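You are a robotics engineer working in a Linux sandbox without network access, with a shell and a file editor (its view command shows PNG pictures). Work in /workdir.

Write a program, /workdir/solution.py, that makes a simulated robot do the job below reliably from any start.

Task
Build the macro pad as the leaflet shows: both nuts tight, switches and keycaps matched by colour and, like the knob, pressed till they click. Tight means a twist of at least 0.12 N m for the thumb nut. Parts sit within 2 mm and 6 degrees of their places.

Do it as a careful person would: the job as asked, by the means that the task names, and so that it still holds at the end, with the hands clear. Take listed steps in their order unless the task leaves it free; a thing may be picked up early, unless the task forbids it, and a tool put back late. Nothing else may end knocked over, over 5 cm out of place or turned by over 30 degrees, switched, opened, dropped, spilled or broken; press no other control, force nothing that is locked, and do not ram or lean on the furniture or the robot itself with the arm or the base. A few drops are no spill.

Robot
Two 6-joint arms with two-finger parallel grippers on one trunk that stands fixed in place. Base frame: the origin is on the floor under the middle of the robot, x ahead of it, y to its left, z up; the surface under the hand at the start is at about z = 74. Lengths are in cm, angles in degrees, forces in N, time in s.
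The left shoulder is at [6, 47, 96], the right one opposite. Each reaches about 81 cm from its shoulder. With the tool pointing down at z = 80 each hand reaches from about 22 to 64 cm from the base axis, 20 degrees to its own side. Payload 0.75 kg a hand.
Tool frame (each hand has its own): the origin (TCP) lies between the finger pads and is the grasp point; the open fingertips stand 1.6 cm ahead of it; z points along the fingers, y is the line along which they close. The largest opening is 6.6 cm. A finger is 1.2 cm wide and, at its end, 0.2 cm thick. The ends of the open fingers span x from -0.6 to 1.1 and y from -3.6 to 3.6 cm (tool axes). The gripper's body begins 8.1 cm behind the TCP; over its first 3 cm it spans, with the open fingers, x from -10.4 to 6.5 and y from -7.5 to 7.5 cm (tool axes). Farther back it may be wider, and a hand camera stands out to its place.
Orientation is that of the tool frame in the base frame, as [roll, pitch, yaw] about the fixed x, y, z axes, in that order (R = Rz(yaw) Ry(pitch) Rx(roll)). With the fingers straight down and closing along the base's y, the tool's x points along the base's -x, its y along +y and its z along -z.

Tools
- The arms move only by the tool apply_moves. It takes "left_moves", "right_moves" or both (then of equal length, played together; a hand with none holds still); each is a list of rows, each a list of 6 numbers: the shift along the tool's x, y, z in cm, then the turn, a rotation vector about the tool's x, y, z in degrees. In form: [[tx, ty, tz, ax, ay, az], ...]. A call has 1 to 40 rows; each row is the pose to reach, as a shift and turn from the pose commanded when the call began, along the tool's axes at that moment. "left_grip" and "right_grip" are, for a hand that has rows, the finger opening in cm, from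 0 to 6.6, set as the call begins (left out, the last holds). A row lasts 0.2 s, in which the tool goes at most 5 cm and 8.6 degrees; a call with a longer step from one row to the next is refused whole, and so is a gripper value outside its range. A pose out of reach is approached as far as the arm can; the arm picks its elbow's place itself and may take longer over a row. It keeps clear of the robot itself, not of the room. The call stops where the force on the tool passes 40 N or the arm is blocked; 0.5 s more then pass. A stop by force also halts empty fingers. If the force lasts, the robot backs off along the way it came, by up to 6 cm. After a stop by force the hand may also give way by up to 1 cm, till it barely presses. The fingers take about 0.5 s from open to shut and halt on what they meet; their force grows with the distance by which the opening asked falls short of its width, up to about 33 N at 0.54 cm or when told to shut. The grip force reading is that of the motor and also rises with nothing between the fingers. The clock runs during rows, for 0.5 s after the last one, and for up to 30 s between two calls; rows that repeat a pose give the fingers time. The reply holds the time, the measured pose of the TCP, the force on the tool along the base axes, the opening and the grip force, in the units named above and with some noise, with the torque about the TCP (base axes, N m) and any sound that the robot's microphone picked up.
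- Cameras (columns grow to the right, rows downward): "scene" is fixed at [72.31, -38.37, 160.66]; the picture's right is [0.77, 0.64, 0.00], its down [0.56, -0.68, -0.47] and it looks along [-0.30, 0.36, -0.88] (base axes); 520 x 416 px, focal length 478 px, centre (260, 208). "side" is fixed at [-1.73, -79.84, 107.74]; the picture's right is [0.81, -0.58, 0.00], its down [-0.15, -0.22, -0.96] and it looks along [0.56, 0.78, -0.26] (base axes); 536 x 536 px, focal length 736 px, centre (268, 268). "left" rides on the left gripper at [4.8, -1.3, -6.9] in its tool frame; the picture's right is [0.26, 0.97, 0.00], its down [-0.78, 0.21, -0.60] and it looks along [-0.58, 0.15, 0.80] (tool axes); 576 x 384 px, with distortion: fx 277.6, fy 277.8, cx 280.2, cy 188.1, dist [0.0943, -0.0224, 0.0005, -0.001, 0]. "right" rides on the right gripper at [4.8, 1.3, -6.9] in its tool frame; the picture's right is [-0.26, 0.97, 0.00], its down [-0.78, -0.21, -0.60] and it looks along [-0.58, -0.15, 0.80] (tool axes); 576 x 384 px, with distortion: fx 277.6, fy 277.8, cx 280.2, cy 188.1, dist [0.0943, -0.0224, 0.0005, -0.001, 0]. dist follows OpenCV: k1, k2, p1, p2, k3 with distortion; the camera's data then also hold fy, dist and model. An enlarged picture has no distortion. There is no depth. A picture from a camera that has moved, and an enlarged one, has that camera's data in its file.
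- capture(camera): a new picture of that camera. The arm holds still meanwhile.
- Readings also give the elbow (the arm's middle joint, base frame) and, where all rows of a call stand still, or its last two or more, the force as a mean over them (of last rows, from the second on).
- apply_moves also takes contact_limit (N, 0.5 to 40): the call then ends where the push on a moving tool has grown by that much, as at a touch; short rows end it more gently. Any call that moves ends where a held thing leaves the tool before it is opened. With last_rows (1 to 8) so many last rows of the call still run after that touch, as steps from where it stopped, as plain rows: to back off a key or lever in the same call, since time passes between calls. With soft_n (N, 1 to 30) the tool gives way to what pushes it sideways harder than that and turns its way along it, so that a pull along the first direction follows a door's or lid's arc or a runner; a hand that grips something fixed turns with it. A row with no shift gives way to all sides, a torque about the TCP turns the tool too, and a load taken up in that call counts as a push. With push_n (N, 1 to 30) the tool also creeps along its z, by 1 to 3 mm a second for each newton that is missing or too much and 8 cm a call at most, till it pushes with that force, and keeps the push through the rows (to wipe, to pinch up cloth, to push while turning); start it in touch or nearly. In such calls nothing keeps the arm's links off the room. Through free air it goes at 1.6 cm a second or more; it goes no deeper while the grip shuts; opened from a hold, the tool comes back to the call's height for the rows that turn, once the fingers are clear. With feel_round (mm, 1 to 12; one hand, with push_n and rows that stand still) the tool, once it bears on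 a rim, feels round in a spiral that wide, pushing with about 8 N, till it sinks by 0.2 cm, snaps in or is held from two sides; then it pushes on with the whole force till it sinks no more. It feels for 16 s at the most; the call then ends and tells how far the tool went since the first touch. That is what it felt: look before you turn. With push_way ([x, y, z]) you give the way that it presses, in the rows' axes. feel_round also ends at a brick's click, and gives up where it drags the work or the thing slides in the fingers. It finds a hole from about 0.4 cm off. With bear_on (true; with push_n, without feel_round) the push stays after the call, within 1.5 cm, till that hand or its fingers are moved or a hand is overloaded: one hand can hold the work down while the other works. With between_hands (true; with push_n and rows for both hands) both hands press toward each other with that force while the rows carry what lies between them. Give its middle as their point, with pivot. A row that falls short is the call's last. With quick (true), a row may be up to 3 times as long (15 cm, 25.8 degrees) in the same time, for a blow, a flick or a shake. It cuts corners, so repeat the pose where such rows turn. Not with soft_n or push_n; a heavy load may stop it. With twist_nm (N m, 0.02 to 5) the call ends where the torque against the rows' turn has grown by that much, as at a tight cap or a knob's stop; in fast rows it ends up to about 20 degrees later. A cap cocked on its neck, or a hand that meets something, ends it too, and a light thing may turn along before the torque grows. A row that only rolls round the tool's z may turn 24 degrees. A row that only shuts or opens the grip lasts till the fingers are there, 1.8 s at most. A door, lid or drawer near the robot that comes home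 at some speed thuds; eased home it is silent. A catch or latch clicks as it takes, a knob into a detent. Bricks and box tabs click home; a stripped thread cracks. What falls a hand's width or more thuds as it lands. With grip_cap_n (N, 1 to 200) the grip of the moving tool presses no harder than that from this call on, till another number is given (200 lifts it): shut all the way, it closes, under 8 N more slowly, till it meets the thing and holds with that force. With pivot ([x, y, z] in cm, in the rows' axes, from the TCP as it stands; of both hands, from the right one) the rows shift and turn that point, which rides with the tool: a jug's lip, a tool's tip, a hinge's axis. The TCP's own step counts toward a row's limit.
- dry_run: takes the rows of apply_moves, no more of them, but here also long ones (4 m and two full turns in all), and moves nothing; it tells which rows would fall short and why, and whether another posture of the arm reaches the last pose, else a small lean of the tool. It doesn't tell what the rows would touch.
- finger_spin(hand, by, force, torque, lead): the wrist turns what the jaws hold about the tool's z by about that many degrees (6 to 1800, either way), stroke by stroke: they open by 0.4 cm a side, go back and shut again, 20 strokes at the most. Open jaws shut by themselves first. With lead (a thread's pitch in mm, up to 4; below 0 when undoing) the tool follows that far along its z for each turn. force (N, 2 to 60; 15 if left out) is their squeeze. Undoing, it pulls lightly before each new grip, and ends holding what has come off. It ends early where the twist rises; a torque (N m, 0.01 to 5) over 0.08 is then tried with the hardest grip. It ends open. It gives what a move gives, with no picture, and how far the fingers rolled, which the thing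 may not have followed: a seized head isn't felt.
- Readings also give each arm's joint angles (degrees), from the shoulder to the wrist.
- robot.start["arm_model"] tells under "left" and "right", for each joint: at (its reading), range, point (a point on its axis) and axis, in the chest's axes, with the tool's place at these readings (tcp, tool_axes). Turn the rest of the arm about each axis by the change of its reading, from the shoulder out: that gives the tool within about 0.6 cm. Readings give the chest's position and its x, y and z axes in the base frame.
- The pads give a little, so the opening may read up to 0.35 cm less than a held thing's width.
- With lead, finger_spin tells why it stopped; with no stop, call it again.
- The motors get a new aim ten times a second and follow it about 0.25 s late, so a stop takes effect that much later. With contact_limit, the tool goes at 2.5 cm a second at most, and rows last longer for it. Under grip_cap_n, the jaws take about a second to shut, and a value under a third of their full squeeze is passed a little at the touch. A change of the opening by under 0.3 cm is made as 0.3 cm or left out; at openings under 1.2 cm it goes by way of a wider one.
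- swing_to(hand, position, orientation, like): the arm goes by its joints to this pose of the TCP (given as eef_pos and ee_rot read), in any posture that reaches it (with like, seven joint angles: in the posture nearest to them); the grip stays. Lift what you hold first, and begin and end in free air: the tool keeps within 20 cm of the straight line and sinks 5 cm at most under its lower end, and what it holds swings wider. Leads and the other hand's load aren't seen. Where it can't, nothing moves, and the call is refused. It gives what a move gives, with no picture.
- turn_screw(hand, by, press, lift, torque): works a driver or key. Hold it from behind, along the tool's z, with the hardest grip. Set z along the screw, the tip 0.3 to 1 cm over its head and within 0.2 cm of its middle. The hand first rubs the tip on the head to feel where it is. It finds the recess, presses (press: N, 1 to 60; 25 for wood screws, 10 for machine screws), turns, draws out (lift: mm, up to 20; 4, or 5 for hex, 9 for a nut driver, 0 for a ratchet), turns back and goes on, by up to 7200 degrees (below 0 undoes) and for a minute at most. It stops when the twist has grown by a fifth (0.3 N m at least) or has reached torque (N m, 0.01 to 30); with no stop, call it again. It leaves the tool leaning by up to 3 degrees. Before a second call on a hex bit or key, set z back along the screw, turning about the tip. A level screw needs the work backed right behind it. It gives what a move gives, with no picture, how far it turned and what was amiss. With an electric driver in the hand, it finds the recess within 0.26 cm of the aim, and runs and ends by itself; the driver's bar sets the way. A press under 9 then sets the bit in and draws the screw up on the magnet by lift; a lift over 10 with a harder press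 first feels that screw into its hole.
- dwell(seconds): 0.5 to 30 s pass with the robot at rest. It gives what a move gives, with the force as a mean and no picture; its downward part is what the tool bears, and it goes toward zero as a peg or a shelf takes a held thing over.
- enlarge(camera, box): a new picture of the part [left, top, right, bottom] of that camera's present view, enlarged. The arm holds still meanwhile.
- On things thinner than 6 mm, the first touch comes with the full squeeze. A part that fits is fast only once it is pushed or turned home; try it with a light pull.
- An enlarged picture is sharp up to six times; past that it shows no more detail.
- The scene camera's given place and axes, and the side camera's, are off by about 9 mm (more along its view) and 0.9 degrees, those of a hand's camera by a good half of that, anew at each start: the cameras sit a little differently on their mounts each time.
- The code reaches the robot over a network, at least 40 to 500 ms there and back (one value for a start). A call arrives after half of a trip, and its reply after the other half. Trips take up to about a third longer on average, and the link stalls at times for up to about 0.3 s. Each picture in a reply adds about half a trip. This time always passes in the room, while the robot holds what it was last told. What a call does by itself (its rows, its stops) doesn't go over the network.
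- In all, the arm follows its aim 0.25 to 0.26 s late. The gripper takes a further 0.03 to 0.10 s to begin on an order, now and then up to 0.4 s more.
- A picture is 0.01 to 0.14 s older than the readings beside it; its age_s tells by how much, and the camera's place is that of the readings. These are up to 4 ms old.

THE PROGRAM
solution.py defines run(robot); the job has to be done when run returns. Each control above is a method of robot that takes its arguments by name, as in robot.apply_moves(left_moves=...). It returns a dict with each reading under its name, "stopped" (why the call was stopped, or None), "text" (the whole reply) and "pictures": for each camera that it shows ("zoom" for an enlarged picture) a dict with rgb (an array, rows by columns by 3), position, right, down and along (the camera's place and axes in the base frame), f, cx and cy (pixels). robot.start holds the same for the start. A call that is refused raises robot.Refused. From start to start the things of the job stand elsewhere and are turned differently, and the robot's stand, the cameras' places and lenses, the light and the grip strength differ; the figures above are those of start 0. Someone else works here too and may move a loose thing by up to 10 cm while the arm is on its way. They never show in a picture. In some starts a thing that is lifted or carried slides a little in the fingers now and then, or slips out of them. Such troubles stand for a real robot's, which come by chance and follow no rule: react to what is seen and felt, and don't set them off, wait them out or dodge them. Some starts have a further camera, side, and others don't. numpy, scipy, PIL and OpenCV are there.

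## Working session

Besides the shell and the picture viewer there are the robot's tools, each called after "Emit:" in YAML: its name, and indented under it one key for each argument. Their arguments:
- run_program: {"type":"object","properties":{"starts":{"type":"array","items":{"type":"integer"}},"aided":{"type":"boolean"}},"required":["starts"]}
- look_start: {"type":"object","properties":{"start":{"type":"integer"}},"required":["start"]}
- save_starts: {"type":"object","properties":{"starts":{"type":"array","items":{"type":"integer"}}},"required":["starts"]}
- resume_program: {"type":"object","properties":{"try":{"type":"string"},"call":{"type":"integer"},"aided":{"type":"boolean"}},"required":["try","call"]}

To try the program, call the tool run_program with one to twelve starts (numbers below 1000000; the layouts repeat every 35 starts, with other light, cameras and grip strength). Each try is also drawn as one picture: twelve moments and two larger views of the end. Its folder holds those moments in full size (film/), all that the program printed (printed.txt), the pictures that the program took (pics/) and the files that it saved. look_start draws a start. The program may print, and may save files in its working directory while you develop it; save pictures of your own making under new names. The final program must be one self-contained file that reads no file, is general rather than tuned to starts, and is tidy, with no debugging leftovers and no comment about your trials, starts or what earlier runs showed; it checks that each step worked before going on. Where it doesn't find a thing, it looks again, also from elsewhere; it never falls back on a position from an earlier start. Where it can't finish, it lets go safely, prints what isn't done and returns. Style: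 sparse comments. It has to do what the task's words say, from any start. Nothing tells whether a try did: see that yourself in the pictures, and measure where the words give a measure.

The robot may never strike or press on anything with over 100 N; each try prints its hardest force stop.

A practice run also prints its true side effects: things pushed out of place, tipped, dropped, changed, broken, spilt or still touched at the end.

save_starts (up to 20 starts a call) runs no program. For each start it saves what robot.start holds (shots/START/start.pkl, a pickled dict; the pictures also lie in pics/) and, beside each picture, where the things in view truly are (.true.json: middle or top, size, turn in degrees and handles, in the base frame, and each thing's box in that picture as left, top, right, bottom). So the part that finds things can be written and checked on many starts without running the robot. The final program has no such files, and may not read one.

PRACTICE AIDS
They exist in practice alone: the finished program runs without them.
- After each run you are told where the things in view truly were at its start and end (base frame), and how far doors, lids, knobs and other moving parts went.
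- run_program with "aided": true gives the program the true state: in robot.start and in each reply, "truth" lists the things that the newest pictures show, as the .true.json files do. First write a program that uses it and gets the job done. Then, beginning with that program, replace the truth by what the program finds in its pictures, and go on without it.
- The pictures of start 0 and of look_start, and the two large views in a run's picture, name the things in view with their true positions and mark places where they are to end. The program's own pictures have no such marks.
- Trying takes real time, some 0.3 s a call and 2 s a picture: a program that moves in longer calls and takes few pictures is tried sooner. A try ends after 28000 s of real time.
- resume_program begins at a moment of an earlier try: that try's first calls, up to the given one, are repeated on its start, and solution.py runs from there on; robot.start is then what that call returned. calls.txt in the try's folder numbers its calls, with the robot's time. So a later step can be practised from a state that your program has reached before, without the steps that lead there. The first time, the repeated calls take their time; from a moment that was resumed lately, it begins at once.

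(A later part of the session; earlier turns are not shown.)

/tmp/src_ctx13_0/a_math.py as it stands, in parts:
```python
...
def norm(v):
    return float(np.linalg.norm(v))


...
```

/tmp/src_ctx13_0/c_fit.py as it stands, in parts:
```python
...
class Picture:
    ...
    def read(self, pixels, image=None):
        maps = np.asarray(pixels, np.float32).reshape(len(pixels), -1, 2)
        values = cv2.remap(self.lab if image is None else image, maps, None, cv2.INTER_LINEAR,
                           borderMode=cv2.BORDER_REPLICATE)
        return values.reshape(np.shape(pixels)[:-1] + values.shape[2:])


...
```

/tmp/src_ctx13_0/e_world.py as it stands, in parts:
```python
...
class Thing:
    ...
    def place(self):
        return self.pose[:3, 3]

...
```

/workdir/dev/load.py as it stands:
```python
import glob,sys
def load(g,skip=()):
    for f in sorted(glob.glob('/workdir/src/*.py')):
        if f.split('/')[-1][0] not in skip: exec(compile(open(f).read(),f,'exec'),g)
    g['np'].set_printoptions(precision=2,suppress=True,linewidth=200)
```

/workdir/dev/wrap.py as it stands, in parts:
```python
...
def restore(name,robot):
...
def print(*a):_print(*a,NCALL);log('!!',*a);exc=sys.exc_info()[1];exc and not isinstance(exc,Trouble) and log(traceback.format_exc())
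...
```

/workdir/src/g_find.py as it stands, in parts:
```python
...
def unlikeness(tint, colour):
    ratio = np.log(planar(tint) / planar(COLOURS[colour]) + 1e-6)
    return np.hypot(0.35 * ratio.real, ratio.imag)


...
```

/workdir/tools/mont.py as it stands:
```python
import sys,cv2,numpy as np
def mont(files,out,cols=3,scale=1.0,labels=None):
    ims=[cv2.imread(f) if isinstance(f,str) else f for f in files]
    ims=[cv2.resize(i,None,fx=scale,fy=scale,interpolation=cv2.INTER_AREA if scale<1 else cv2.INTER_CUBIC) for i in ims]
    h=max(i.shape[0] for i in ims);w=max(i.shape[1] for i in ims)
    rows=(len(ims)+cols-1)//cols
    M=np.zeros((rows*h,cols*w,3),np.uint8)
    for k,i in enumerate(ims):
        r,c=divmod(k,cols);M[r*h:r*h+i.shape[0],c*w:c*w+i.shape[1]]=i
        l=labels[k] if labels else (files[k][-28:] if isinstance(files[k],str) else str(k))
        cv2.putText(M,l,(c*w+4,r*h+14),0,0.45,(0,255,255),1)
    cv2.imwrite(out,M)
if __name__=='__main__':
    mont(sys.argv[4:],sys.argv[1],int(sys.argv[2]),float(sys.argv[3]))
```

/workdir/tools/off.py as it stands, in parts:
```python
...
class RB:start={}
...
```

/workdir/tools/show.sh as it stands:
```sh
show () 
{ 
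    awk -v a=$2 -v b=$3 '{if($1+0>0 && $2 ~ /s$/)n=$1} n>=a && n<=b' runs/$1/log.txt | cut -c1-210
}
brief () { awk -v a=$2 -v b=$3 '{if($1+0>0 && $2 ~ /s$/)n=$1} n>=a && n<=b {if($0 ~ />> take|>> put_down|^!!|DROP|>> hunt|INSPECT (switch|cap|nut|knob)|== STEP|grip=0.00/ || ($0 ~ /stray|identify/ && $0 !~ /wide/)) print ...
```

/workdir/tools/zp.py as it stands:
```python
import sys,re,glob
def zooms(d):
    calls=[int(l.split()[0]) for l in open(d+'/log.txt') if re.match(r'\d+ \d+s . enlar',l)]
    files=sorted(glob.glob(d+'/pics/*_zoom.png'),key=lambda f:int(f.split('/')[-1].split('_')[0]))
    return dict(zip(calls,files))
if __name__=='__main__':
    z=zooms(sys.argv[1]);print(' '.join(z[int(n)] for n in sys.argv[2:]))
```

```bash
cd /workdir; cat src/a_math.py src/d_arm.py src/e_world.py src/f_move.py
```

```text
import copy
import functools
import itertools

import cv2
import numpy as np
from scipy.ndimage import distance_transform_edt, map_coordinates, maximum_filter, minimum_filter
from scipy.spatial import ConvexHull
from scipy.spatial.transform import Rotation

TABLE = 74.0
UP = np.array([0.0, 0.0, 1.0])


# ---------------------------------------------------------------- geometry

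def turn(vector):
    return cv2.Rodrigues(np.radians(np.asarray(vector, float)))[0]


def turn_of(R):
    return np.degrees(Rotation.from_matrix(R[:3, :3]).as_rotvec())


def frame(p=(0, 0, 0), R=None):
    M = np.eye(4)
    M[:3, 3] = p
    if R is not None:
        M[:3, :3] = R[:3, :3]
    return M


def flat(x, y, z=TABLE, yaw=0.0):
    return frame((x, y, z), turn((0, 0, yaw)))


def lifted(M, height):
    return frame((0, 0, height)) @ M


def inv(M):
    return frame(-M[:3, :3].T @ M[:3, 3], M[:3, :3].T)


def apply(M, points):
    return np.asarray(points, float) @ M[:3, :3].T + M[:3, 3]


def step(six):
    return frame(six[:3], turn(six[3:]))


def gap(A, B):
    """Shift and turn from A to B, in A's axes."""
    D = inv(A) @ B
    return np.r_[D[:3, 3], turn_of(D)]


def yaw_of(M):
    return np.degrees(np.arctan2(M[1, 0] - M[0, 1], M[0, 0] + M[1, 1]))


def tilt_of(M):
    return np.degrees(np.arccos(np.clip(M[2, 2], -1, 1)))


def wrap(angle, period=360.0):
    return (angle + period / 2) % period - period / 2


def norm(v):
    return float(np.linalg.norm(v))


def unit(v):
    v = np.asarray(v, float)
    return v / (np.linalg.norm(v, axis=-1, keepdims=True) + 1e-12)


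def planar(points):
    """Places on the table, as complex numbers."""
    return np.asarray(points)[..., 0] + 1j * np.asarray(points)[..., 1]


def margin(spots, centre, axis, half):
    """Distance of planar spots from a rectangle."""
    local = (spots - centre) / axis
    return np.hypot(np.maximum(np.abs(local.real) - half[0], 0), np.maximum(np.abs(local.imag) - half[1], 0))


# ---------------------------------------------------------------- the arms

AXES = (2, 1, 1, 2, 1, 2)
LINKS = ((0, 0, 0), (0, 0, 0), (5.955, 0, 30), (0, 0, 30), (0, 0, 0), (0, 0, 0))
HAND = 20.0
LOWEST, HIGHEST = np.array([-120, -95, 22, -135, 8, -168.0]), np.array([120, 69.4, 165, 135, 120, 168.0])
PLAY = np.array([0.28, 0.68, 0.3, 0.05, 0.03, 0.25])
GIVE = np.array([0, 0.2, 0.2, 0, 0, 0])
MOUNT = {'left': frame((4.8, -1.3, -6.9), turn((-31.15, -24.0, 72.5))),
         'right': frame((4.8, 1.3, -6.9), turn((-25.66, -33.42, 100.83)))}
DOWN = np.diag([-1.0, 1.0, -1.0, 1.0])


class Trouble(Exception):
    pass


def check(reply):
    if reply['stopped'] or 'out of reach' in reply['text']:
        raise Trouble(reply['stopped'] or 'the arm does not get there')


def downward(point, yaw=0.0, lean=0.0):
    """A tool pose; at yaw 0 the camera is on the side of -x and a lean points the fingers toward +x."""
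    return frame(point, turn((0, 0, yaw)) @ turn((0, -lean, 0))) @ DOWN


def loads(q):
    """How each of three flex terms bends the joints."""
    a = np.radians(q)
    upper, fore = np.sin(a[1] + 0.196), np.sin(a[1] + a[2])
    hand = fore * np.cos(a[4]) + np.cos(a[1] + a[2]) * np.sin(a[4]) * np.cos(a[3])
    out = np.zeros((6, 3))
    out[1, 0], out[2, 1], out[4, 2] = upper + 0.6 * fore + 0.15 * hand, fore + 0.3 * hand, hand
    return out


def sag(q):
    return np.array([0, -0.9 * loads(q)[1, 0], -0.55, 0, 0, 0])


class Arm:
    """One arm. Poses are true ones: errors holds its joint offsets, flex and camera mount."""

    def __init__(self, robot, state, hand):
        self.robot, self.state, self.hand = robot, state, hand
        side = 1 if hand == 'right' else -1
        self.signs = np.array([side, 1, 1, side, 1, side])
        self.shoulder = np.array([6.0, -47.0 * side, 96.0])
        self.lens = state['pictures'][hand]
        self.errors, self.lag, self.white, self.paper = np.zeros(15), np.zeros(6), np.zeros(2), np.zeros(2)
        self.parked = self.clicked = False

    def call(self, name, **arguments):
        reply = getattr(self.robot, name)(**arguments)
        self.state.update(reply)
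        heard = ' '.join(line for line in reply['text'].splitlines() if line.startswith('heard'))
        self.clicked = (self.clicked or 'snap' in heard or 'click' in heard) and 'pop' not in heard
        return reply

    def reading(self, name):
        return np.array(self.state[f'{self.hand}_{name}'], float)

    def chain(self, q):
        frames = [frame(self.shoulder)]
        for axis, link, angle in zip(AXES, LINKS, q * self.signs):
            frames.append(frames[-1] @ frame(link, turn(np.eye(3)[axis] * angle)))
        return frames[1:] + [frames[-1] @ frame((0, 0, HAND))]

    def rates(self, frames, pose):
        """Shift and turn of a pose that rides on the hand, in its own axes, per degree of each joint."""
        axes = np.array([F[:3, k] for F, k in zip(frames, AXES)]) * self.signs[:, None]
        levers = pose[:3, 3] - np.array([F[:3, 3] for F in frames[:6]])
        return np.c_[np.radians(np.cross(axes, levers)) @ pose[:3, :3], axes @ pose[:3, :3]].T

    def joints(self):
        """The joint readings, sharpened by the finer reading of the TCP."""
        q = np.delete(self.reading('joint angles'), 2)
        frames = self.chain(q)
        read = frame(self.reading('eef_pos'), Rotation.from_euler('xyz', self.reading('ee_rot'), True).as_matrix())
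        weight = np.array([5, 5, 5, 1, 1, 1.0])
        A = np.r_[self.rates(frames, frames[-1]) * weight[:, None], np.eye(6)]
        return q + np.linalg.lstsq(A, np.r_[gap(frames[-1], read) * weight, np.zeros(6)], rcond=None)[0]

    def bend(self, q):
        return self.errors[:6] + loads(q) @ self.errors[6:9]

    def tool(self, q=None):
        q = self.joints() if q is None else q
        return self.chain(q + self.bend(q))[-1]

    def mount(self):
        return MOUNT[self.hand] @ step(self.errors[9:])

    def solve(self, pose):
        """Joint readings that put the tool at a pose; None if it is out of reach."""
        wrist = pose[:3, 3] - HAND * pose[:3, 2] - self.shoulder
        out, upper, fore = np.hypot(*wrist[:2]), norm(LINKS[2]), norm(LINKS[3])
        cosine = (wrist @ wrist - upper ** 2 - fore ** 2) / (2 * upper * fore)
        if abs(cosine) >= 1:
            return None
        elbow, kink = np.arccos(cosine), np.arctan2(LINKS[2][0], LINKS[2][2])
        rise = np.arctan2(out, wrist[2]) - np.arctan2(fore * np.sin(elbow), upper + fore * cosine)
        q = np.degrees([np.arctan2(wrist[1], wrist[0]), rise - kink, elbow + kink])
        W = (turn((0, 0, q[0])) @ turn((0, q[1] + q[2], 0))).T @ pose[:3, :3]
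        q = np.r_[q, np.degrees([np.arctan2(W[1, 2], W[0, 2]), np.arccos(np.clip(W[2, 2], -1, 1)),
                                 np.arctan2(W[2, 1], -W[2, 0])])] * self.signs
        q = q - self.bend(q - self.bend(q))
        return q if np.all((q > LOWEST) & (q < HIGHEST)) else None

    def bearing(self, point):
        return np.degrees(np.arctan2(point[1] - self.shoulder[1], point[0] - self.shoulder[0]))

    def reach(self, spots):
        return np.abs(spots - planar(self.shoulder))

    def vantage(self, point, distance, yaw, slant, heading):
        """The tool's pose from which a point shows above the fingers."""
        ray = turn((0, 0, heading)) @ turn((0, -slant, 0)) @ -UP
        down = unit(np.cross(ray, turn((0, 0, yaw))[:, 1]))
        camera = frame(point - distance * ray, np.c_[np.cross(down, ray), down, ray] @ turn((-23.7, 0, 0)))
        return camera @ inv(self.mount())

    def play(self, path, grip=None, hold=0, loaded=False, **options):
        """Run the joints through a path, one row each, aiming ahead by their sag and friction."""
        before = last = self.joints()
        start, rows, way = self.chain(before + sag(before) + self.lag)[-1], [], np.zeros(6)
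        for q in path:
            way, last = np.clip(way + (q - last) / 0.12, -1, 1), q
            aim = q + sag(q) + PLAY * way
            rows.append(gap(start, self.chain(aim)[-1]).tolist())
        count = int(max(norm(rows[0][:3]) / 2.5, norm(rows[0][3:]) / 8.4)) + 1
        rows[:1] = np.linspace(np.zeros(6), rows[0], min(count, 6) + 1)[1:].tolist()
        options[f'{self.hand}_moves'] = rows + rows[-1:] * hold
        if grip is not None:
            options[f'{self.hand}_grip'] = float(np.clip(grip, 0, 6.6))
        reply = self.call('apply_moves', **options)
        now = self.joints()
        lag = aim - now - sag(now)
        due = np.where(np.abs(now - before) > 0.5, PLAY * way, np.clip(lag, -PLAY, PLAY))
        self.lag = due if reply['stopped'] else lag if loaded else due + np.clip(0.6 * (lag - due), -0.25, 0.25)
        return reply

    def stay(self, grip=None, rows=1, **options):
        options[f'{self.hand}_moves'] = [[0.0] * 6] * rows
        if grip is not None:
            options[f'{self.hand}_grip'] = float(np.clip(grip, 0, 6.6))
        return self.call('apply_moves', **options)

    def lean(self, force):
        """Bear down harder by a force, straight, through the give of the shoulder and the elbow."""
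        q = self.joints()
        frames = self.chain(q)
        sink = frames[-1][2, :3] @ self.rates(frames, frames[-1])[:3]
        first = q + sag(q) + self.lag
        aim = first - GIVE * np.degrees(sink) / 100 * force
        hop = gap(self.chain(first)[-1], self.chain(aim)[-1])
        reply = self.call('apply_moves', **{f'{self.hand}_moves': [(hop * s).tolist() for s in (0.33, 0.67, 1, 1)]})
        now = self.joints()
        self.lag = -sag(now) if reply['stopped'] else aim - now - sag(now)
        return reply

    def line(self, start, end, pace=2.0):
        """Joints along the straight line between two poses."""
        hop = gap(start, end)
        path = [self.solve(start @ step(hop * s)) for s in easing(max(norm(hop[:3]) / pace, norm(hop[3:]) / 5))]
        if path[-1] is None:
            raise Trouble(f'the {self.hand} hand cannot reach {end[:3, 3].round(1)}')
        return [q for q in path if q is not None]

    def slide(self, pose, pace=2.0, **options):
        return self.follow(self.line(self.tool(), pose, pace), **options)

    def follow(self, path, **options):
        for k in range(0, len(path), 34):
            reply = self.play(path[k:k + 34], **options)
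            if reply['stopped']:
                break
        return reply

    def miss(self, pose, point):
        """Where a point of the tool has yet to go, in base axes, and the turn that is left."""
        here = self.tool() @ frame(point)
        return apply(pose, point) - here[:3, 3], gap(here, pose)[3:]

    def nudge(self, pose, point, drop, **options):
        """One step: down, and sideways onto a pose by the wrist, which sticks least, unless that is far off."""
        q, (off, twist) = self.joints(), self.miss(pose, point)
        frames = self.chain(q + self.bend(q))
        here = frames[-1] @ frame(point)
        J = self.rates(frames, here)
        J[:3] = here[:3, :3] @ J[:3]
        if norm(off[:2]) > 0.3 or norm(twist[:2]) > 1.3:
            change = np.linalg.solve(J, np.r_[off[:2], -drop, twist])
        else:
            weight = np.array([30, 30, 0, 1, 1, 3])
            change = np.linalg.solve(J, np.r_[0, 0, -drop, 0, 0, 0])
            change[3:] += np.linalg.lstsq(J[:, 3:] * weight[:, None], np.r_[off, twist] * weight, rcond=None)[0]
        check(self.play([q + change * 0.6, q + change], **options))

    def settle(self, pose, point=(PAD_X, 0, TIP_Z), side=0.1, height=0.2):
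        for _ in range(4):
            off, twist = self.miss(pose, point)
            if norm(off[:2]) < side and abs(off[2]) < height and norm(twist[:2]) < 1.3 and abs(twist[2]) < 0.6:
                break
            if off[2] < -height and self.reading('wrist_force')[2] > 11:
                break
            self.nudge(pose, point, -off[2] * (abs(off[2]) > height))

    def sink(self, pose, point=(PAD_X, 0, TIP_Z), near=0.08):
        """Step down to a pose, or till something bears the tool; how far above the pose it ends."""
        height, extra, free = -self.miss(pose, point)[0][2], 0.0, 3.0
        for _ in range(16):
            if height < near:
                break
            self.nudge(pose, point, min(height, 0.22) + extra, loaded=True)
            before, height = height, -self.miss(pose, point)[0][2]
            force = self.reading('wrist_force')[2]
            if before - height < 0.08:
                if force > free + 3:
                    break
                extra += 0.07
        return height


def easing(need):
    """Shares of the way for rows that start and end gently and are at most 1 / need long."""
    count = int(np.ceil(need)) + 3
    speed = np.minimum(np.minimum(np.arange(1, count + 1) / 2, np.arange(count, 0, -1) ** 1.5 / 6), 1)
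    return np.cumsum(speed) / speed.sum()


# ---------------------------------------------------------------- where things are, and how the arms err

RESTING, PROPPED = np.array([5, 5, 0.03, 0.2, 0.2, 60]), np.array([5, 5, 2, 15, 15, 60])
ERRORS = np.r_[[2.5] * 6, [0.5] * 3, [0.5] * 3, [0.5] * 3]
ROUND = ('nut', 'knob')
LARGE = ('case', 'board', 'plate')
MIDDLE = 0.6 * UP


class Thing:
    def __init__(self, kind, pose, colour=None, spread=RESTING):
        self.kind, self.pose, self.colour = kind, pose, colour
        self.rest, self.spread, self.shape, self.score = pose, spread, SHAPES[kind], 0.0
        self.tints, self.failures = [], []

    def __str__(self):
        return f'{self.colour} {self.kind}' if self.colour else self.kind

    @property
    def place(self):
        return self.pose[:3, 3]

    @property
    def middle(self):
        return apply(self.pose, MIDDLE)

    @property
    def spot(self):
        return planar(self.middle if self.tipped else self.place)

    @property
    def tipped(self):
        return tilt_of(self.pose) > 30 and self.kind not in LARGE

    @property
    def half(self):
        return -self.shape.points[:, :2].min(0)

    @property
    def heights(self):
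        return apply(self.pose, self.shape.points)[:, 2]

    def margin(self, spots):
        return margin(spots, self.spot, np.exp(1j * np.radians(yaw_of(self.pose))), self.half)

    def distance(self, points):
        return self.shape.distance(apply(inv(self.pose), points)).min()

    def rim(self):
        ring = oblong(*self.half[[0, 0, 1, 1]] * (-1, 1, -1, 1), 0)
        count = int(self.half.max()) + 1
        return planar(apply(self.pose, np.linspace(ring, np.roll(ring, 1, 0), count, endpoint=False))).ravel()


class View(Picture):
    """An enlarged picture of a hand camera, of the given width in cm about a point."""

    def __init__(self, arm, point=None, width=None, box=None):
        if box is None:
            lens = arm.lens
            x, y, z = apply(inv(arm.tool() @ arm.mount()), point)
            square_radius = min((x * x + y * y) / z ** 2, 2)
            bulge = 1 + lens['dist'][0] * square_radius + lens['dist'][1] * square_radius ** 2
            whole = np.array(lens['rgb'].shape[1::-1])
            size = whole * np.clip(lens['f'] * width / z / whole[0], 1 / 6, 1)
            centre = lens['f'] * bulge * np.array([x, y]) / z + (lens['cx'], lens['cy'])
            corner = np.clip(centre - size / 2, 0, whole - size)
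            box = np.r_[corner, corner + size]
        super().__init__(arm.call('enlarge', camera=arm.hand, box=[int(v) for v in box])['pictures']['zoom'])
        self.arm, self.q, self.opening = arm, arm.joints(), float(arm.reading('width'))
        self.blockers = [(finger_shape(self.opening, 0.06), inv(arm.mount()))]

    def camera(self):
        return self.arm.tool(self.q) @ self.arm.mount()

    def local(self, pose):
        return inv(self.camera()) @ pose

    def ground(self, pixel, height=TABLE):
        camera = self.camera()
        ray = self.ray(pixel) @ camera[:3, :3].T
        return camera[:3, 3] + ray * (height - camera[2, 3]) / np.minimum(ray[..., 2:], -0.05)


class World:
    """Fits the arms' errors and the things' poses to all sightings at once."""

    def __init__(self, arms):
        self.arms, self.sightings = arms, []

    def note(self, view, thing, found):
        """A thing of None stands for the fingers of the hand that took the view."""
        noise = np.diag(np.square([0.025, 0.025, 0.025, 0.1, 0.1, 0.1]))
        sight = found.pose[:3, 3] @ found.pose[:3, :3]
        small = thing is not None and thing.kind not in LARGE
        noise[:3, :3] += np.outer(sight, sight) * (0.012 if small else 0.003) ** 2
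        if small:
            noise[3:, 3:] += np.diag(np.square([1, 1, 500 if thing.kind in ROUND else 0.5]))
        weight = np.linalg.solve(np.eye(6) + found.info @ noise, found.info)
        self.sightings.append((view.arm, view.q, thing, found.pose, weight))

    def move(self, thing, pose):
        """The thing is at a new pose; its earlier sightings stay with a copy."""
        former = copy.copy(thing)
        self.sightings = [(*s[:2], former, *s[3:]) if s[2] is thing else s for s in self.sightings]
        thing.pose = thing.rest = pose if thing.spread is PROPPED else flat(*pose[:2, 3], thing.rest[2, 3], yaw_of(pose))

    def update(self, view, thing, found):
        """Add a sighting. If it does not agree with the earlier ones, the thing has moved."""
        self.note(view, thing, found)
        self.adjust()
        miss = gap(view.local(thing.pose), found.pose)
        if miss @ self.sightings[-1][4] @ miss > 25:
            self.sightings.pop()
            self.move(thing, view.camera() @ found.pose)
            self.note(view, thing, found)
            self.adjust(3)

    def adjust(self, rounds=2):
        things = list({id(s[2]): s[2] for s in self.sightings if s[2] is not None}.values())
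        slots = {id(thing): 30 + 6 * k for k, thing in enumerate(things)}
        stiff = 1 / np.concatenate([ERRORS, ERRORS, *(thing.spread for thing in things)]) ** 2
        for _ in range(rounds):
            H = np.diag(stiff)
            push = stiff * np.concatenate([-arm.errors for arm in self.arms] + [gap(t.pose, t.rest) for t in things])
            for arm, q, thing, seen, weight in self.sightings:
                J, columns = np.zeros((6, 15)), 15 * self.arms.index(arm) + np.arange(15)
                due = inv(arm.mount())
                if thing is not None:
                    frames = arm.chain(q + arm.bend(q))
                    due = due @ inv(frames[-1]) @ thing.pose
                    J[:, :6] = -arm.rates(frames, thing.pose)
                    J[:, 6:9] = J[:, :6] @ loads(q)
                    J, columns = np.c_[J, np.eye(6)], np.r_[columns, slots[id(thing)] + np.arange(6)]
                back = due[:3, :3].T
                J[:3, 9:12] = J[3:, 12:15] = -back
                J[:3, 12:15] = -back @ np.radians(np.cross(np.eye(3), due[:3, 3])).T
                miss = gap(due, seen)
                weight = weight / (1 + miss @ weight @ miss / 25) ** 0.75
                H[np.ix_(columns, columns)] += J.T @ weight @ J
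                push[columns] += J.T @ weight @ miss
            change = np.linalg.solve(H, push)
            for k, arm in enumerate(self.arms):
                arm.errors = arm.errors + change[15 * k:15 * k + 15]
            for thing in things:
                thing.pose = thing.pose @ step(change[slots[id(thing)]:][:6])


# ---------------------------------------------------------------- moving about

BODY = np.array([(x, y, -7.5) for x in (-2.8, 2.8) for y in (-7.6, 0, 7.6)]
                + [(x, y, z) for x, z in ((-12.2, -11), (-10.8, -8), (5.5, -6.5), (6.5, -8.1)) for y in (-2.5, 2.5)])
# Balls (centre, radius) that the controller keeps clear of the robot's stand.
GUARDS = np.array([(x, side * y, z, r) for x, y, z, r in ((-0.7, 2.2, -4, 5.2), (0.3, 6, -8, 3)) for side in (-1, 1)])
STAND_X, STAND_Z, STAND_BELOW = 17.0, 84.3, 81.5
LEAFLET_SLOPE, LEAFLET_TOP = 0.57, 103.0


def aloft(pose):
    """Lifted off the table, and drawn out from under the rim of the robot's stand."""
    return frame((3 * (pose[0, 3] < STAND_X + 5), 0, 3)) @ pose


def finger_points(opening):
    return np.array([(PAD_X - 0.07 * h + x * (0.5 + 0.28 * h), side * (opening / 2 + y * (0.18 + 0.45 * h)), TIP_Z - h)
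                     for side in (-1, 1) for h in (0, 0.6, 1.2, 2.2, 4) for x in (-1, 0, 1) for y in (0, 1)])


OPEN_FINGERS = finger_points(6.6)


def hand_points(opening):
    """The hand in detail: the rail, the fingers with their roots, and the cameras."""
    rail = itertools.product((-1.9, 1.9), np.linspace(-7.6, 7.6, 39), (-7.1, -9.6))
    roots = itertools.product((-2.3, 2.3), np.array([-1, 1]) * (opening / 2 + 2.8), (-4.1, -7.1))
    return np.vstack([*rail, *roots, finger_points(opening), BODY[6:]])


class Mover:
    def __init__(self, robot):
        self.state = dict(robot.start)
        self.arms = self.builder, self.helper = Arm(robot, self.state, 'left'), Arm(robot, self.state, 'right')
        self.world = World(self.arms)
        self.loose, self.hints, self.filled = [], [], []
        self.pad = self.tray = self.held = self.holder = None
        self.leaflet, self.stage, self.searches, self.nuts = 56.0, 0, 0, [None, None]

    def things(self):
        return self.loose + [self.pad] * (self.pad is not None)

    def overreach(self, pose, points=BODY, spare=2.4):
        """How far the hand's body would stand in the leaflet."""
        x, _, z = apply(pose, points).T
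        return (x + spare - self.leaflet - LEAFLET_SLOPE * (z - TABLE) - 3 * np.maximum(z - LEAFLET_TOP, 0)).max()

    def outside(self, arm, pose):
        """Drawn back and up till the whole hand is in front of the leaflet's boards."""
        depth = max(self.overreach(pose), self.overreach(pose, OPEN_FINGERS, 1.6), 0)
        poses = [frame(np.array([-1, 0, rise]) * depth / (1 + LEAFLET_SLOPE * rise)) @ pose for rise in (0.7, 1.5, 4, 0)]
        return next((p for p in poses if arm.solve(p) is not None), None)

    def backed(self, pose, distance):
        """Drawn back along the fingers, or straight out of the gap between the leaflet's boards."""
        return frame(-distance * pose[:3, 2] * (1, self.overreach(pose) <= 0, 1)) @ pose

    def usable(self, arm, pose):
        q = arm.solve(pose)
        if q is None or q[1] > 67.5 or q[2] < 36 or q[4] < 12 or np.any(np.abs(q[3::2]) > (100, 160)) or self.overreach(pose) > 0:
            return False
        x, _, z = apply(pose, np.r_[GUARDS[:, :3], BODY]).T
        beneath = np.maximum(STAND_BELOW - z, 0) * (np.arange(len(z)) < len(GUARDS))
        clearance = np.hypot(np.maximum(x - STAND_X, 0), np.maximum(z - STAND_Z, beneath))
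        return np.all(clearance > np.r_[GUARDS[:, 3], [0.3] * len(BODY)]) and z.min() > TABLE + 1.5

    def room(self, pose, opening, but=None):
        """The least distance between the hand and the things."""
        points = apply(pose, np.r_[finger_points(opening), BODY])
        near = [t for t in self.things() if t is not but and t.margin(planar(points)).min() < 1.5]
        return min([t.distance(points) for t in near] + [1.5])

    def level(self, poses):
        """The height of the TCP at which the hand and its load pass over everything along these poses."""
        points = np.r_[finger_points(6.6 * (self.held is None))[::5], BODY]
        if self.held is not None:
            points = np.r_[points, apply(self.held.grasp, self.held.shape.points)]
        points = np.array([apply(pose, points) - (0, 0, pose[2, 3]) for pose in poses])
        skyline = np.full(points.shape[:2], TABLE + (1.7 if self.held else 4.0))
        for thing in self.things():
            skyline = np.maximum(skyline, thing.heights.max() * (thing.margin(planar(points)) < 3))
        return (skyline + 1.1 - points[..., 2]).max()

    def travel(self, arm, goal, grip=None):
        """Up, across and down to a pose, with the other arm out of the way."""
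        for other in self.arms:
            if other is not arm and not other.parked:
                self.park(other)
        arm.parked = False
        self.cross(arm, goal, grip)

    def park(self, arm):
        self.cross(arm, downward((26, np.sign(arm.shoulder[1]) * 40, 98)))
        arm.parked = True

    def cross(self, arm, goal, grip=None):
        start, end = self.outside(arm, arm.tool()), self.outside(arm, goal)
        if end is None:
            raise Trouble(f'the {arm.hand} hand cannot reach {goal[:3, 3].round(1)}')
        if start is not None and norm(gap(start, arm.tool())) > 0.4:
            check(arm.slide(start))
        inward = arm.line(end, goal, 1.0) if norm(gap(end, goal)) > 0.2 else []
        start, goal = arm.tool(), end
        first, last = arm.joints(), arm.solve(goal)
        level = self.level([arm.tool(q) for q in np.linspace(first, last, 30)])
        rise, sink = (max(level - pose[2, 3], 0) for pose in (start, goal))
        up = arm.line(start, lifted(start, rise)) if rise > 0.3 else [first]
        down = arm.line(lifted(goal, sink), goal) if sink > 0.3 else [last]
        marks = [arm.tool(q) for q in np.linspace(up[-1], down[0], 9)]
        hops = np.array([gap(a, b) for a, b in zip(marks, marks[1:])])
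        need = 8 * max(np.linalg.norm(hops[:, :3], axis=1).max() / 3, np.linalg.norm(hops[:, 3:], axis=1).max() / 6)
        across = []
        for share in easing(need):
            q = up[-1] + (down[0] - up[-1]) * share
            pose = arm.tool(q)
            pose[2, 3] = marks[0][2, 3] + (marks[-1][2, 3] - marks[0][2, 3]) * share
            mended = self.outside(arm, pose)
            across.append(q if mended is None else arm.solve(mended))
        check(arm.follow(up + across + down + inward, grip=grip))

    def view_from_above(self, arm, point, distance, yaw=0.0, head_on=False, **framing):
        """A view as steep as the arm can manage; None if it cannot get one."""
        heading = 0 if head_on else arm.bearing(point)
        if point[0] < STAND_X + 5:
            heading, yaw = np.copysign(125, heading), 0
        for slant in range(12, 60, 4):
            pose = arm.vantage(point, distance, yaw, slant, heading)
            if self.usable(arm, pose) and self.overreach(pose, OPEN_FINGERS, 1.6) <= 0:
                self.travel(arm, pose, None if self.held else 6.6)
                return View(arm, point, **framing)
        return None
```

```bash
cd /workdir; cat > /tmp/tints.py <<'E'
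exec(open('/workdir/tools/off.py').read())
rows=[];extra=[]
for f in sorted(glob.glob('runs/0[456]*_start*/*_s1.pkl')):
    try:job=restore(f,RB())
    except Exception as e:continue
    from collections import Counter
    c=Counter((t.kind,t.colour) for t in job.loose)
    for t in job.loose:
        if t.kind in LARGE:continue
        dup=c[t.kind,t.colour]>(2 if t.kind=='nut' else 1)
        for ti in t.tints:rows.append((norm(ti)/norm(COLOURS[t.colour]),unlikeness(ti,t.colour),t.score,str(t),f.split('/')[1],dup))
        if dup:extra.append((f.split('/')[1],str(t),t.place[:2].round(1),round(t.score,2),len(t.tints)))
rows.sort(key=lambda r:r[0])
print(len(rows))
for r in rows[:25]:print(np.round(r[:3],2),*r[3:])
print()
for r in sorted(rows,key=lambda r:-r[1])[:15]:print(np.round(r[:3],2),*r[3:])
print()
for e in extra:print(*e)
E
python /tmp/tints.py
```

```text
2521
[0.25 0.56 0.6 ] yellow cap 048_start150 True
[0.33 0.43 0.77] red switch 050_start213 True
[0.55 0.33 0.8 ] blue switch 040_start136 False
[0.55 0.21 0.77] orange switch 050_start213 False
[0.57 0.26 0.65] pink switch 050_start214 False
[0.59 0.2  0.73] yellow switch 043_start116 False
[0.59 0.37 0.81] blue switch 040_start131 False
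[0.6  0.25 0.78] orange switch 056_start232 False
[0.61 0.34 0.79] blue switch 040_start125 False
[0.62 0.18 0.74] yellow switch 056_start230 False
[0.62 0.29 0.77] blue switch 050_start212 False
[0.63 0.18 0.86] pink cap 050_start213 False
[0.63 0.31 0.79] blue switch 050_start206 False
[0.63 0.17 0.84] pink switch 056_start230 False
[0.63 0.16 0.76] yellow switch 049_start191 False
[0.63 0.19 0.7 ] green switch 049_start205 False
[0.65 0.27 0.79] blue switch 040_start125 False
[0.65 0.27 0.79] green switch 056_start234 False
[0.66 0.19 0.72] green switch 053_start227 False
[0.66 0.15 0.76] pink switch 040_start135 False
[0.66 0.18 0.75] purple switch 060_start241 False
[0.67 0.18 0.78] green switch 053_start223 False
[0.67 0.22 0.72] green switch 060_start250 False
[0.67 0.22 0.74] blue switch 050_start208 False
[0.67 0.25 0.72] blue switch 048_start156 False

[0.25 0.56 0.6 ] yellow cap 048_start150 True
[0.73 0.45 0.78] green switch 048_start156 False
[0.33 0.43 0.77] red switch 050_start213 True
[0.59 0.37 0.81] blue switch 040_start131 False
[0.83 0.35 0.8 ] pink cap 040_start134 False
[0.96 0.35 0.84] pink cap 049_start180 False
[0.79 0.35 0.85] pink cap 048_start150 True
[0.61 0.34 0.79] blue switch 040_start125 False
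[0.55 0.33 0.8 ] blue switch 040_start136 False
[0.96 0.32 0.84] pink cap 049_start180 False
[0.76 0.32 0.78] green switch 040_start125 False
[0.63 0.31 0.79] blue switch 050_start206 False
[0.62 0.29 0.77] blue switch 050_start212 False
[0.73 0.27 0.86] pink cap 040_start132 False
[1.04 0.27 0.77] pink switch 049_start197 False

040_start125 nut [37.2 22.3] 0.83 0
040_start125 nut [36.5 16. ] 0.85 0
040_start125 nut [62.  -6.1] 0.62 0
040_start139 yellow cap [ 51.7 -41.1] 0.61 1
040_start139 yellow cap [ 52.3 -10.2] 0.82 1
048_start150 blue cap [ 42.6 -37.7] 0.59 1
048_start150 yellow cap [ 62.7 -21.4] 0.6 1
048_start150 pink cap [ 64.9 -39.3] 0.62 1
048_start150 knob [ 71.7 -23.3] 0.52 0
048_start150 knob [61.9 -8.6] 0.83 0
048_start150 knob [ 64.7 -18.5] 0.52 0
048_start150 knob [ 72.9 -14.4] 0.52 0
048_start150 blue cap [38.8  0.3] 0.79 1
048_start150 yellow cap [46.6  8.9] 0.82 1
048_start150 pink cap [47.6 -4. ] 0.85 2
048_start150 knob [72.5  9.7] 0.52 0
048_start150 knob [73.7 -4.8] 0.52 0
048_start150 knob [71.3 18.8] 0.53 0
048_start162 knob [ 61.7 -30.1] 0.54 0
048_start162 knob [60.  -5.2] 0.54 0
048_start162 knob [ 69.6 -16. ] 0.8 0
050_start209 yellow cap [ 51.5 -41.3] 0.58 1
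050_start209 yellow cap [ 52.1 -10.6] 0.88 1
050_start213 red switch [33.8 -0.7] 0.77 1
050_start213 red switch [38.9  1.3] 0.7 3
```

```bash
cd /workdir; cp -r src /tmp/src_ctx14_0; . tools/show.sh; show 060_start242 455 505 | cut -c1-200
```

```text
455 918s l apply twist_nm=0.12 33r -> [42.95, 12.84, 78.44] F[2.8, -2.5, -3.1] Tz0.04 w1.68 g27.5 
456 920s l apply 2r grip=2.80 -> [43.05, 12.78, 78.47] F[3.6, -4.8, -2.5] Tz0.04 w2.77 g0.0 
<< stroke False
>> stroke   [921]
457 924s l apply quick=True 19r -> [43.36, 13.56, 78.6] F[2.1, -1.2, -1.3] Tz-0.05 w2.77 g0.1 
458 926s l apply 2r -> [43.43, 13.48, 78.62] F[-1.6, 2.4, 0.4] Tz0.05 w2.77 g0.1 
459 927s l apply 2r -> [43.62, 13.28, 78.58] F[-0.4, 0.1, 1.5] Tz0.0 w2.77 g0.0 
460 928s l apply 2r -> [43.59, 13.3, 78.4] F[-1.0, 2.1, 0.3] Tz0.02 w2.77 g0.0 
      sink -0.01 [-0.15  0.1   0.01] [-0.09 -0.21  0.04]
461 929s l apply 2r grip=0.00 -> [43.38, 13.42, 78.22] F[-2.4, 3.7, 2.5] Tz0.01 w1.68 g28.1 
462 941s l apply twist_nm=0.12 33r -> [43.2, 12.79, 78.2] F[3.0, -3.0, -5.3] Tz0.05 w1.65 g27.7 
463 942s l apply 2r grip=2.80 -> [43.26, 12.75, 78.43] F[2.3, -2.6, -2.7] Tz0.04 w2.77 g0.0 
<< stroke False
>> stroke   [950]
464 947s l apply quick=True 19r -> [43.59, 13.22, 78.52] F[2.7, -2.3, -2.3] Tz-0.07 w2.77 g0.1 
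465 948s l apply 2r -> [43.59, 13.25, 78.53] F[-1.0, 1.6, 0.2] Tz0.04 w2.77 g0.0 
466 949s l apply 2r -> [43.44, 13.43, 78.56] F[-2.3, 1.6, 0.0] Tz-0.03 w2.77 g0.0 
467 950s l apply 2r -> [43.48, 13.4, 78.34] F[-2.1, 1.1, 1.5] Tz0.06 w2.77 g0.0 
      sink -0.02 [-0.04 -0.    0.02] [0.01 0.15 0.25]
468 952s l apply 2r grip=0.00 -> [43.5, 13.4, 78.33] F[-0.5, 1.5, 3.4] Tz0.06 w1.68 g27.7 
469 962s l apply twist_nm=0.12 33r -> [42.9, 12.74, 78.28] F[3.9, -2.6, -1.8] Tz0.08 w1.68 g27.9 
470 964s l apply 2r grip=2.80 -> [42.91, 12.76, 78.29] F[1.8, -1.4, -3.1] Tz0.05 w2.77 g0.0 
<< stroke False
471 966s l apply 5r -> [42.92, 12.8, 81.57] F[-0.2, 0.3, -3.8] Tz-0.04 w2.77 g0.1 
472 966s l enlar camera=left box=[141, 5, 405, 181] 
      search pad 0.91 333 [ 0.   -0.03 -0.01 -0.08 -0.02 -0.18] 
      fit pad 0.91 559 [-0.   -0.   -0.   -0.02 -0.    0.01] 
   INSPECT nut 0.8 [-0.01  0.03  0.07 -0.52 -0.47 -0.23] 
>> stroke   [975]
473 974s l apply 34r grip=2.80 -> [43.25, 13.18, 80.83] F[-2.2, 1.0, 2.0] Tz-0.09 w2.77 g0.1 
474 978s l apply 17r grip=2.80 -> [43.38, 13.45, 80.36] F[-2.2, 1.4, 0.7] Tz-0.02 w2.77 g0.1 
475 980s l apply 6r -> [43.53, 13.3, 78.67] F[-0.3, 0.7, 1.4] Tz0.04 w2.77 g0.1 
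476 981s l apply 2r -> [43.46, 13.35, 78.4] F[-3.7, 2.6, 0.8] Tz0.01 w2.77 g0.1 
      sink 0.07 [ 0.03  0.02 -0.07] [0.09 0.22 0.16]
477 982s l apply 2r grip=0.00 -> [43.44, 13.33, 78.39] F[-1.8, 1.6, 3.0] Tz0.11 w1.68 g27.7 
478 992s l apply twist_nm=0.12 33r -> [42.59, 11.85, 78.35] F[-0.7, 0.0, 0.0] Tz-0.08 w0.0 g21.8 stopped in row 30 (left hand): the held thing left the tool; the commanded pose is now the
479 994s l apply 2r grip=2.80 -> [42.6, 11.84, 78.34] F[0.8, -0.6, 0.1] Tz0.0 w2.81 g0.1 
<< stroke False
>> stroke   [1001]
480 998s l apply quick=True 17r -> [43.61, 13.58, 77.89] F[3.5, -3.9, -1.6] Tz-0.01 w2.81 g0.0 
481 999s l apply 2r -> [43.48, 13.43, 78.25] F[1.0, -1.0, -3.2] Tz0.01 w2.81 g0.1 
      sink -0.01 [ 0.04 -0.05  0.01] [0.73 0.23 0.18]
482 1000s l apply 2r grip=0.00 -> [43.46, 13.55, 78.28] F[-1.0, 0.1, -1.5] Tz0.05 w1.68 g28.3 
483 1004s l apply twist_nm=0.12 33r -> [43.08, 12.56, 78.26] F[1.0, -0.2, 0.4] Tz-0.05 w0.0 g21.4 stopped in row 8 (left hand): the held thing left the tool; the commanded pose is now the 
484 1006s l apply 2r grip=2.80 -> [43.08, 12.52, 78.26] F[1.1, -1.4, -0.3] Tz0.05 w2.81 g0.2 
<< stroke False
>> stroke   [1016]
485 1008s l apply quick=True 7r -> [43.64, 13.78, 77.96] F[5.5, -3.4, -1.2] Tz-0.1 w2.81 g0.1 
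486 1009s l apply 2r -> [43.47, 13.65, 77.98] F[3.3, -3.4, -2.3] Tz-0.06 w2.81 g0.0 
487 1010s l apply 2r -> [43.5, 13.48, 78.3] F[0.7, 0.5, -3.2] Tz0.02 w2.81 g0.0 
      sink 0.04 [ 0.   -0.1  -0.04] [0.27 0.23 0.4 ]
488 1012s l apply 2r grip=0.00 -> [43.62, 13.51, 78.37] F[2.8, -1.8, 1.3] Tz0.06 w1.68 g28.1 
489 1016s l apply twist_nm=0.12 33r -> [43.16, 12.74, 78.24] F[0.1, 0.2, 0.7] Tz-0.06 w0.0 g22.9 stopped in row 8 (left hand): the held thing left the tool; the commanded pose is now the 
490 1017s l apply 2r grip=2.80 -> [43.15, 12.72, 78.24] F[-0.6, -0.4, 0.6] Tz-0.06 w2.81 g0.0 
<< stroke False
491 1019s l apply 5r -> [43.02, 12.87, 80.9] F[-0.1, 0.1, -3.1] Tz-0.07 w2.81 g0.1 
492 1019s l enlar camera=left box=[127, 37, 389, 211] 
      search pad 0.76 326 [ 0.28  0.04 -0.   -0.19 -0.2  -0.85] 
      fit pad 0.76 544 [ 0.   -0.   -0.01 -0.09 -0.08 -0.01] 
   INSPECT nut 0.44 [ 0.03  0.03  0.78 -2.28  6.84 -0.1 ] 
!! nut 2: the nut is not on its stud
>> recover [1029]
493 1020s l apply 1r -> [43.09, 12.83, 80.98] F[0.5, 0.7, 0.3] Tz-0.04 w2.81 g0.1 
494 1022s l apply 5r -> [43.16, 12.81, 82.78] F[1.4, -0.7, -2.9] Tz-0.06 w2.81 g0.1 
<< recover 
495 1027s l apply 23r grip=6.60 -> [39.61, 8.36, 92.26] F[0.1, -0.8, -3.2] Tz0.04 w6.6 g0.0 
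496 1027s l enlar camera=left box=[124, 0, 429, 202] 
      search pad 0.9 681 [ 0.59  0.12  0.02  0.   -0.15 15.89] 
      fit pad 0.89 1138 [ 0.    0.    0.    0.03 -0.03 -0.  ] 
497 1032s l apply 15r grip=3.00 -> [44.09, 13.56, 82.48] F[-1.2, 1.1, 1.1] Tz0.06 w3.0 g0.1 
498 1032s l enlar camera=left box=[147, 14, 390, 176] 
      search pad 0.89 314 [ 0.01 -0.03  0.03 -0.29  0.04  0.07] 
      fit pad 0.89 523 [-0.   -0.    0.   -0.08  0.01  0.02] 
   INSPECT nut 0.79 [-0.02  0.04  0.02 -0.14 -0.75 -0.01] 
499 1032s l enlar camera=left box=[147, 14, 390, 176] 
      search pad 0.89 316 [ 0.   -0.02  0.03 -0.24  0.06  0.05] 
      fit pad 0.89 523 [-0.   -0.   -0.   -0.09  0.    0.02] 
   INSPECT nut 0.79 [-0.02  0.04  0.04 -0.25 -0.73  0.05] 
>> stroke   [1039]
500 1040s l apply 34r grip=2.80 -> [44.11, 14.09, 80.82] F[1.1, -0.5, 1.7] Tz-0.03 w2.71 g0.0 
501 1043s l apply 11r grip=2.80 -> [44.1, 14.07, 80.48] F[-0.3, -0.6, 2.0] Tz-0.03 w2.71 g0.1 
502 1046s l apply 7r -> [43.98, 14.14, 78.5] F[-1.9, 1.4, 1.0] Tz0.03 w2.71 g0.1 
503 1047s l apply 2r -> [43.94, 14.19, 78.23] F[-2.3, 2.8, 2.0] Tz-0.02 w2.71 g0.1 
      sink -0.08 [ 0.11 -0.11  0.08] [0.29 0.26 0.22]
504 1048s l apply 2r grip=0.00 -> [43.94, 14.18, 78.22] F[-3.1, 2.3, 2.5] Tz0.01 w1.68 g28.3 
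505 1050s l apply twist_nm=0.12 33r -> [44.16, 14.12, 78.3] F[-0.9, 0.1, 0.6] Tz-0.14 w1.68 g28.1 stopped in row 5 (left hand): the torque grew by the amount asked; the commanded pose is n
```

```bash
cd /workdir; . tools/show.sh; show 060_start242 505 516 | cut -c1-160; echo ....; show 060_start245 940 960 | cut -c1-220; grep -n "out of reach" runs/060_start245/calls.txt | head -3
```

```text
505 1050s l apply twist_nm=0.12 33r -> [44.16, 14.12, 78.3] F[-0.9, 0.1, 0.6] Tz-0.14 w1.68 g28.1 stopped in row 5 (left hand): the torque grew by the amount as
506 1052s l apply 3r -> [44.19, 14.12, 78.29] F[-5.6, 4.9, 3.8] Tz0.25 w1.68 g28.2 
507 1053s l apply 3r -> [44.2, 14.05, 78.27] F[-5.6, 3.5, 6.5] Tz0.2 w1.68 g28.0 
508 1054s l apply 3r -> [44.23, 14.05, 78.27] F[-3.5, 3.6, 0.1] Tz0.12 w1.68 g27.7 
509 1056s l apply 3r -> [44.27, 14.06, 78.25] F[-7.2, 4.8, 4.8] Tz0.12 w1.68 g28.0 
510 1057s l apply 3r -> [44.3, 14.02, 78.25] F[-2.9, 1.9, 2.8] Tz0.09 w1.65 g28.1 
511 1058s l apply 3r -> [44.36, 13.99, 78.26] F[-5.3, 3.9, 1.0] Tz0.22 w1.65 g27.6 
512 1060s l apply 2r grip=2.80 -> [44.35, 13.9, 78.27] F[-3.1, 1.9, 1.3] Tz0.04 w2.77 g0.0 
<< stroke True
513 1062s l apply 5r -> [44.34, 14.12, 80.95] F[2.5, -0.5, -2.6] Tz-0.04 w2.77 g0.0 
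514 1062s l enlar camera=left box=[130, 11, 403, 193] 
      search pad 0.95 392 [-0.02  0.01  0.01 -0.15 -0.   -0.12] 
      fit pad 0.95 655 [ 0.   -0.   -0.   -0.03 -0.   -0.  ] 
   INSPECT nut 0.8 [-0.05  0.04  0.06  0.12 -0.24  0.44] 
<< persist True
>> persist the yellow switch  switch yellow  [1069]
>> take yellow switch way(right a90 l0 sl0 p0 o2.9 c0.4 [30.  3.]) [1069]
515 1067s l apply 19r -> [26.79, 39.94, 98.16] F[3.0, -2.5, 1.1] Tz0.06 w2.77 g0.0 
516 1073s r apply 25r grip=2.86 -> [33.6, -5.92, 80.25] F[-1.4, -2.2, 1.5] Tz-0.06 w2.77 g0.0 
....
940 1671s l apply 6r grip=3.00 -> [34.19, 5.56, 82.85] F[-0.6, -0.2, -2.7] Tz-0.03 w3.01 g0.0 
941 1671s l enlar camera=left box=[170, 33, 413, 195] 
      search pad 0.79 1378 [ 0.01  0.02 -0.01  0.12 -0.13 -0.06] 
      fit pad 0.79 2298 [ 0.    0.   -0.    0.02 -0.02  0.  ] 
   INSPECT cap 0.83 [-0.02 -0.02  0.05 -0.87  0.76 -0.19] clicked
   INSPECT stem 0.13 [-0.    0.01  0.13 -0.81 -0.36  0.  ] clicked
<< persist True
>> persist the orange cap  cap orange  [1593]
>> take orange cap way(right a0 l15 sl15 p0 o3.1 c1.3 [26. -1.]) [1593]
942 1677s l apply 22r -> [25.93, 39.6, 98.09] F[2.0, -2.7, 0.8] Tz0.07 w3.01 g0.1 
943 1682s r apply 25r grip=3.13 -> [55.91, -11.29, 80.21] F[-5.0, -3.8, 1.7] Tz0.07 w3.14 g0.0 
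944 1682s r enlar camera=right box=[188, 66, 349, 173] 
      identify cap 0.79 180 [ 0.14  0.05  0.1   0.03  0.28 15.78] [ 0.41 -0.73]
      stray orange cap 0.79 [ 57.39 -12.19  74.59] tilt 0 
945 1686s r apply 12r -> [57.51, -10.84, 76.63] F[-4.1, -3.0, 0.8] Tz-0.03 w3.14 g0.0 
946 1687s r apply 2r -> [57.39, -10.94, 76.14] F[0.6, -0.6, 0.5] Tz-0.03 w3.14 g0.1 
947 1688s r apply 2r -> [57.43, -10.94, 76.03] F[-0.2, 0.4, 2.5] Tz0.05 w3.14 g0.0 
      sink 0.02 [-0.01 -0.08 -0.02] [-0.16 -0.36  0.17]
948 1690s r apply 3r grip=0.00 -> [57.5, -10.92, 76.01] F[1.4, 0.6, 1.0] Tz0.04 w1.73 g29.5 
949 1691s r apply 5r -> [57.33, -11.04, 78.41] F[2.4, 2.2, -2.3] Tz-0.03 w1.73 g29.9 
<< take True
>> put_down  [1605]
950 1697s r apply 25r -> [25.33, 0.12, 79.01] F[0.3, -1.4, 1.2] Tz-0.03 w1.73 g30.1 
951 1697s r enlar camera=right box=[198, 115, 336, 207] 
      fit cap 0.87 270 [-0.12  0.   -0.    0.37  0.56  0.15] 
952 1699s r apply 6r -> [25.31, 0.23, 76.79] F[-0.2, -2.2, 2.2] Tz0.01 w1.73 g29.8 right hand out of reach, approached as far as the arm can: row 6 (row 6: the arm would mee
!! the orange cap: the arm does not get there
>> recover [1613]
953 1700s r apply 1r -> [25.31, 0.2, 76.78] F[1.0, 2.6, -2.0] Tz-0.02 w1.73 g29.7 
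954 1702s r apply 7r -> [25.45, -0.03, 80.8] F[0.1, -0.1, -4.0] Tz-0.02 w1.73 g29.6 
>> put_down  [1616]
955 1706s r apply 17r -> [29.68, -1.05, 78.9] F[-0.9, -0.3, 1.7] Tz-0.01 w1.73 g30.3 
956 1706s r enlar camera=right box=[196, 112, 335, 205] 
      fit cap 0.87 269 [-0.01  0.    0.01  0.    0.18 -0.01] 
957 1708s r apply 6r -> [29.39, -1.04, 76.16] F[-1.4, -2.5, 2.7] Tz0.01 w1.73 g30.1 
958 1709s r apply 2r -> [29.47, -0.93, 76.08] F[-1.4, -3.8, 1.3] Tz0.02 w1.73 g30.0 
959 1710s r apply 2r -> [29.57, -0.78, 76.07] F[-1.3, -2.0, 4.8] Tz-0.06 w1.73 g29.9 
960 1711s r apply 2r -> [29.58, -0.77, 76.07] F[-2.0, -4.0, 4.7] Tz-0.04 w1.73 g29.7 
```

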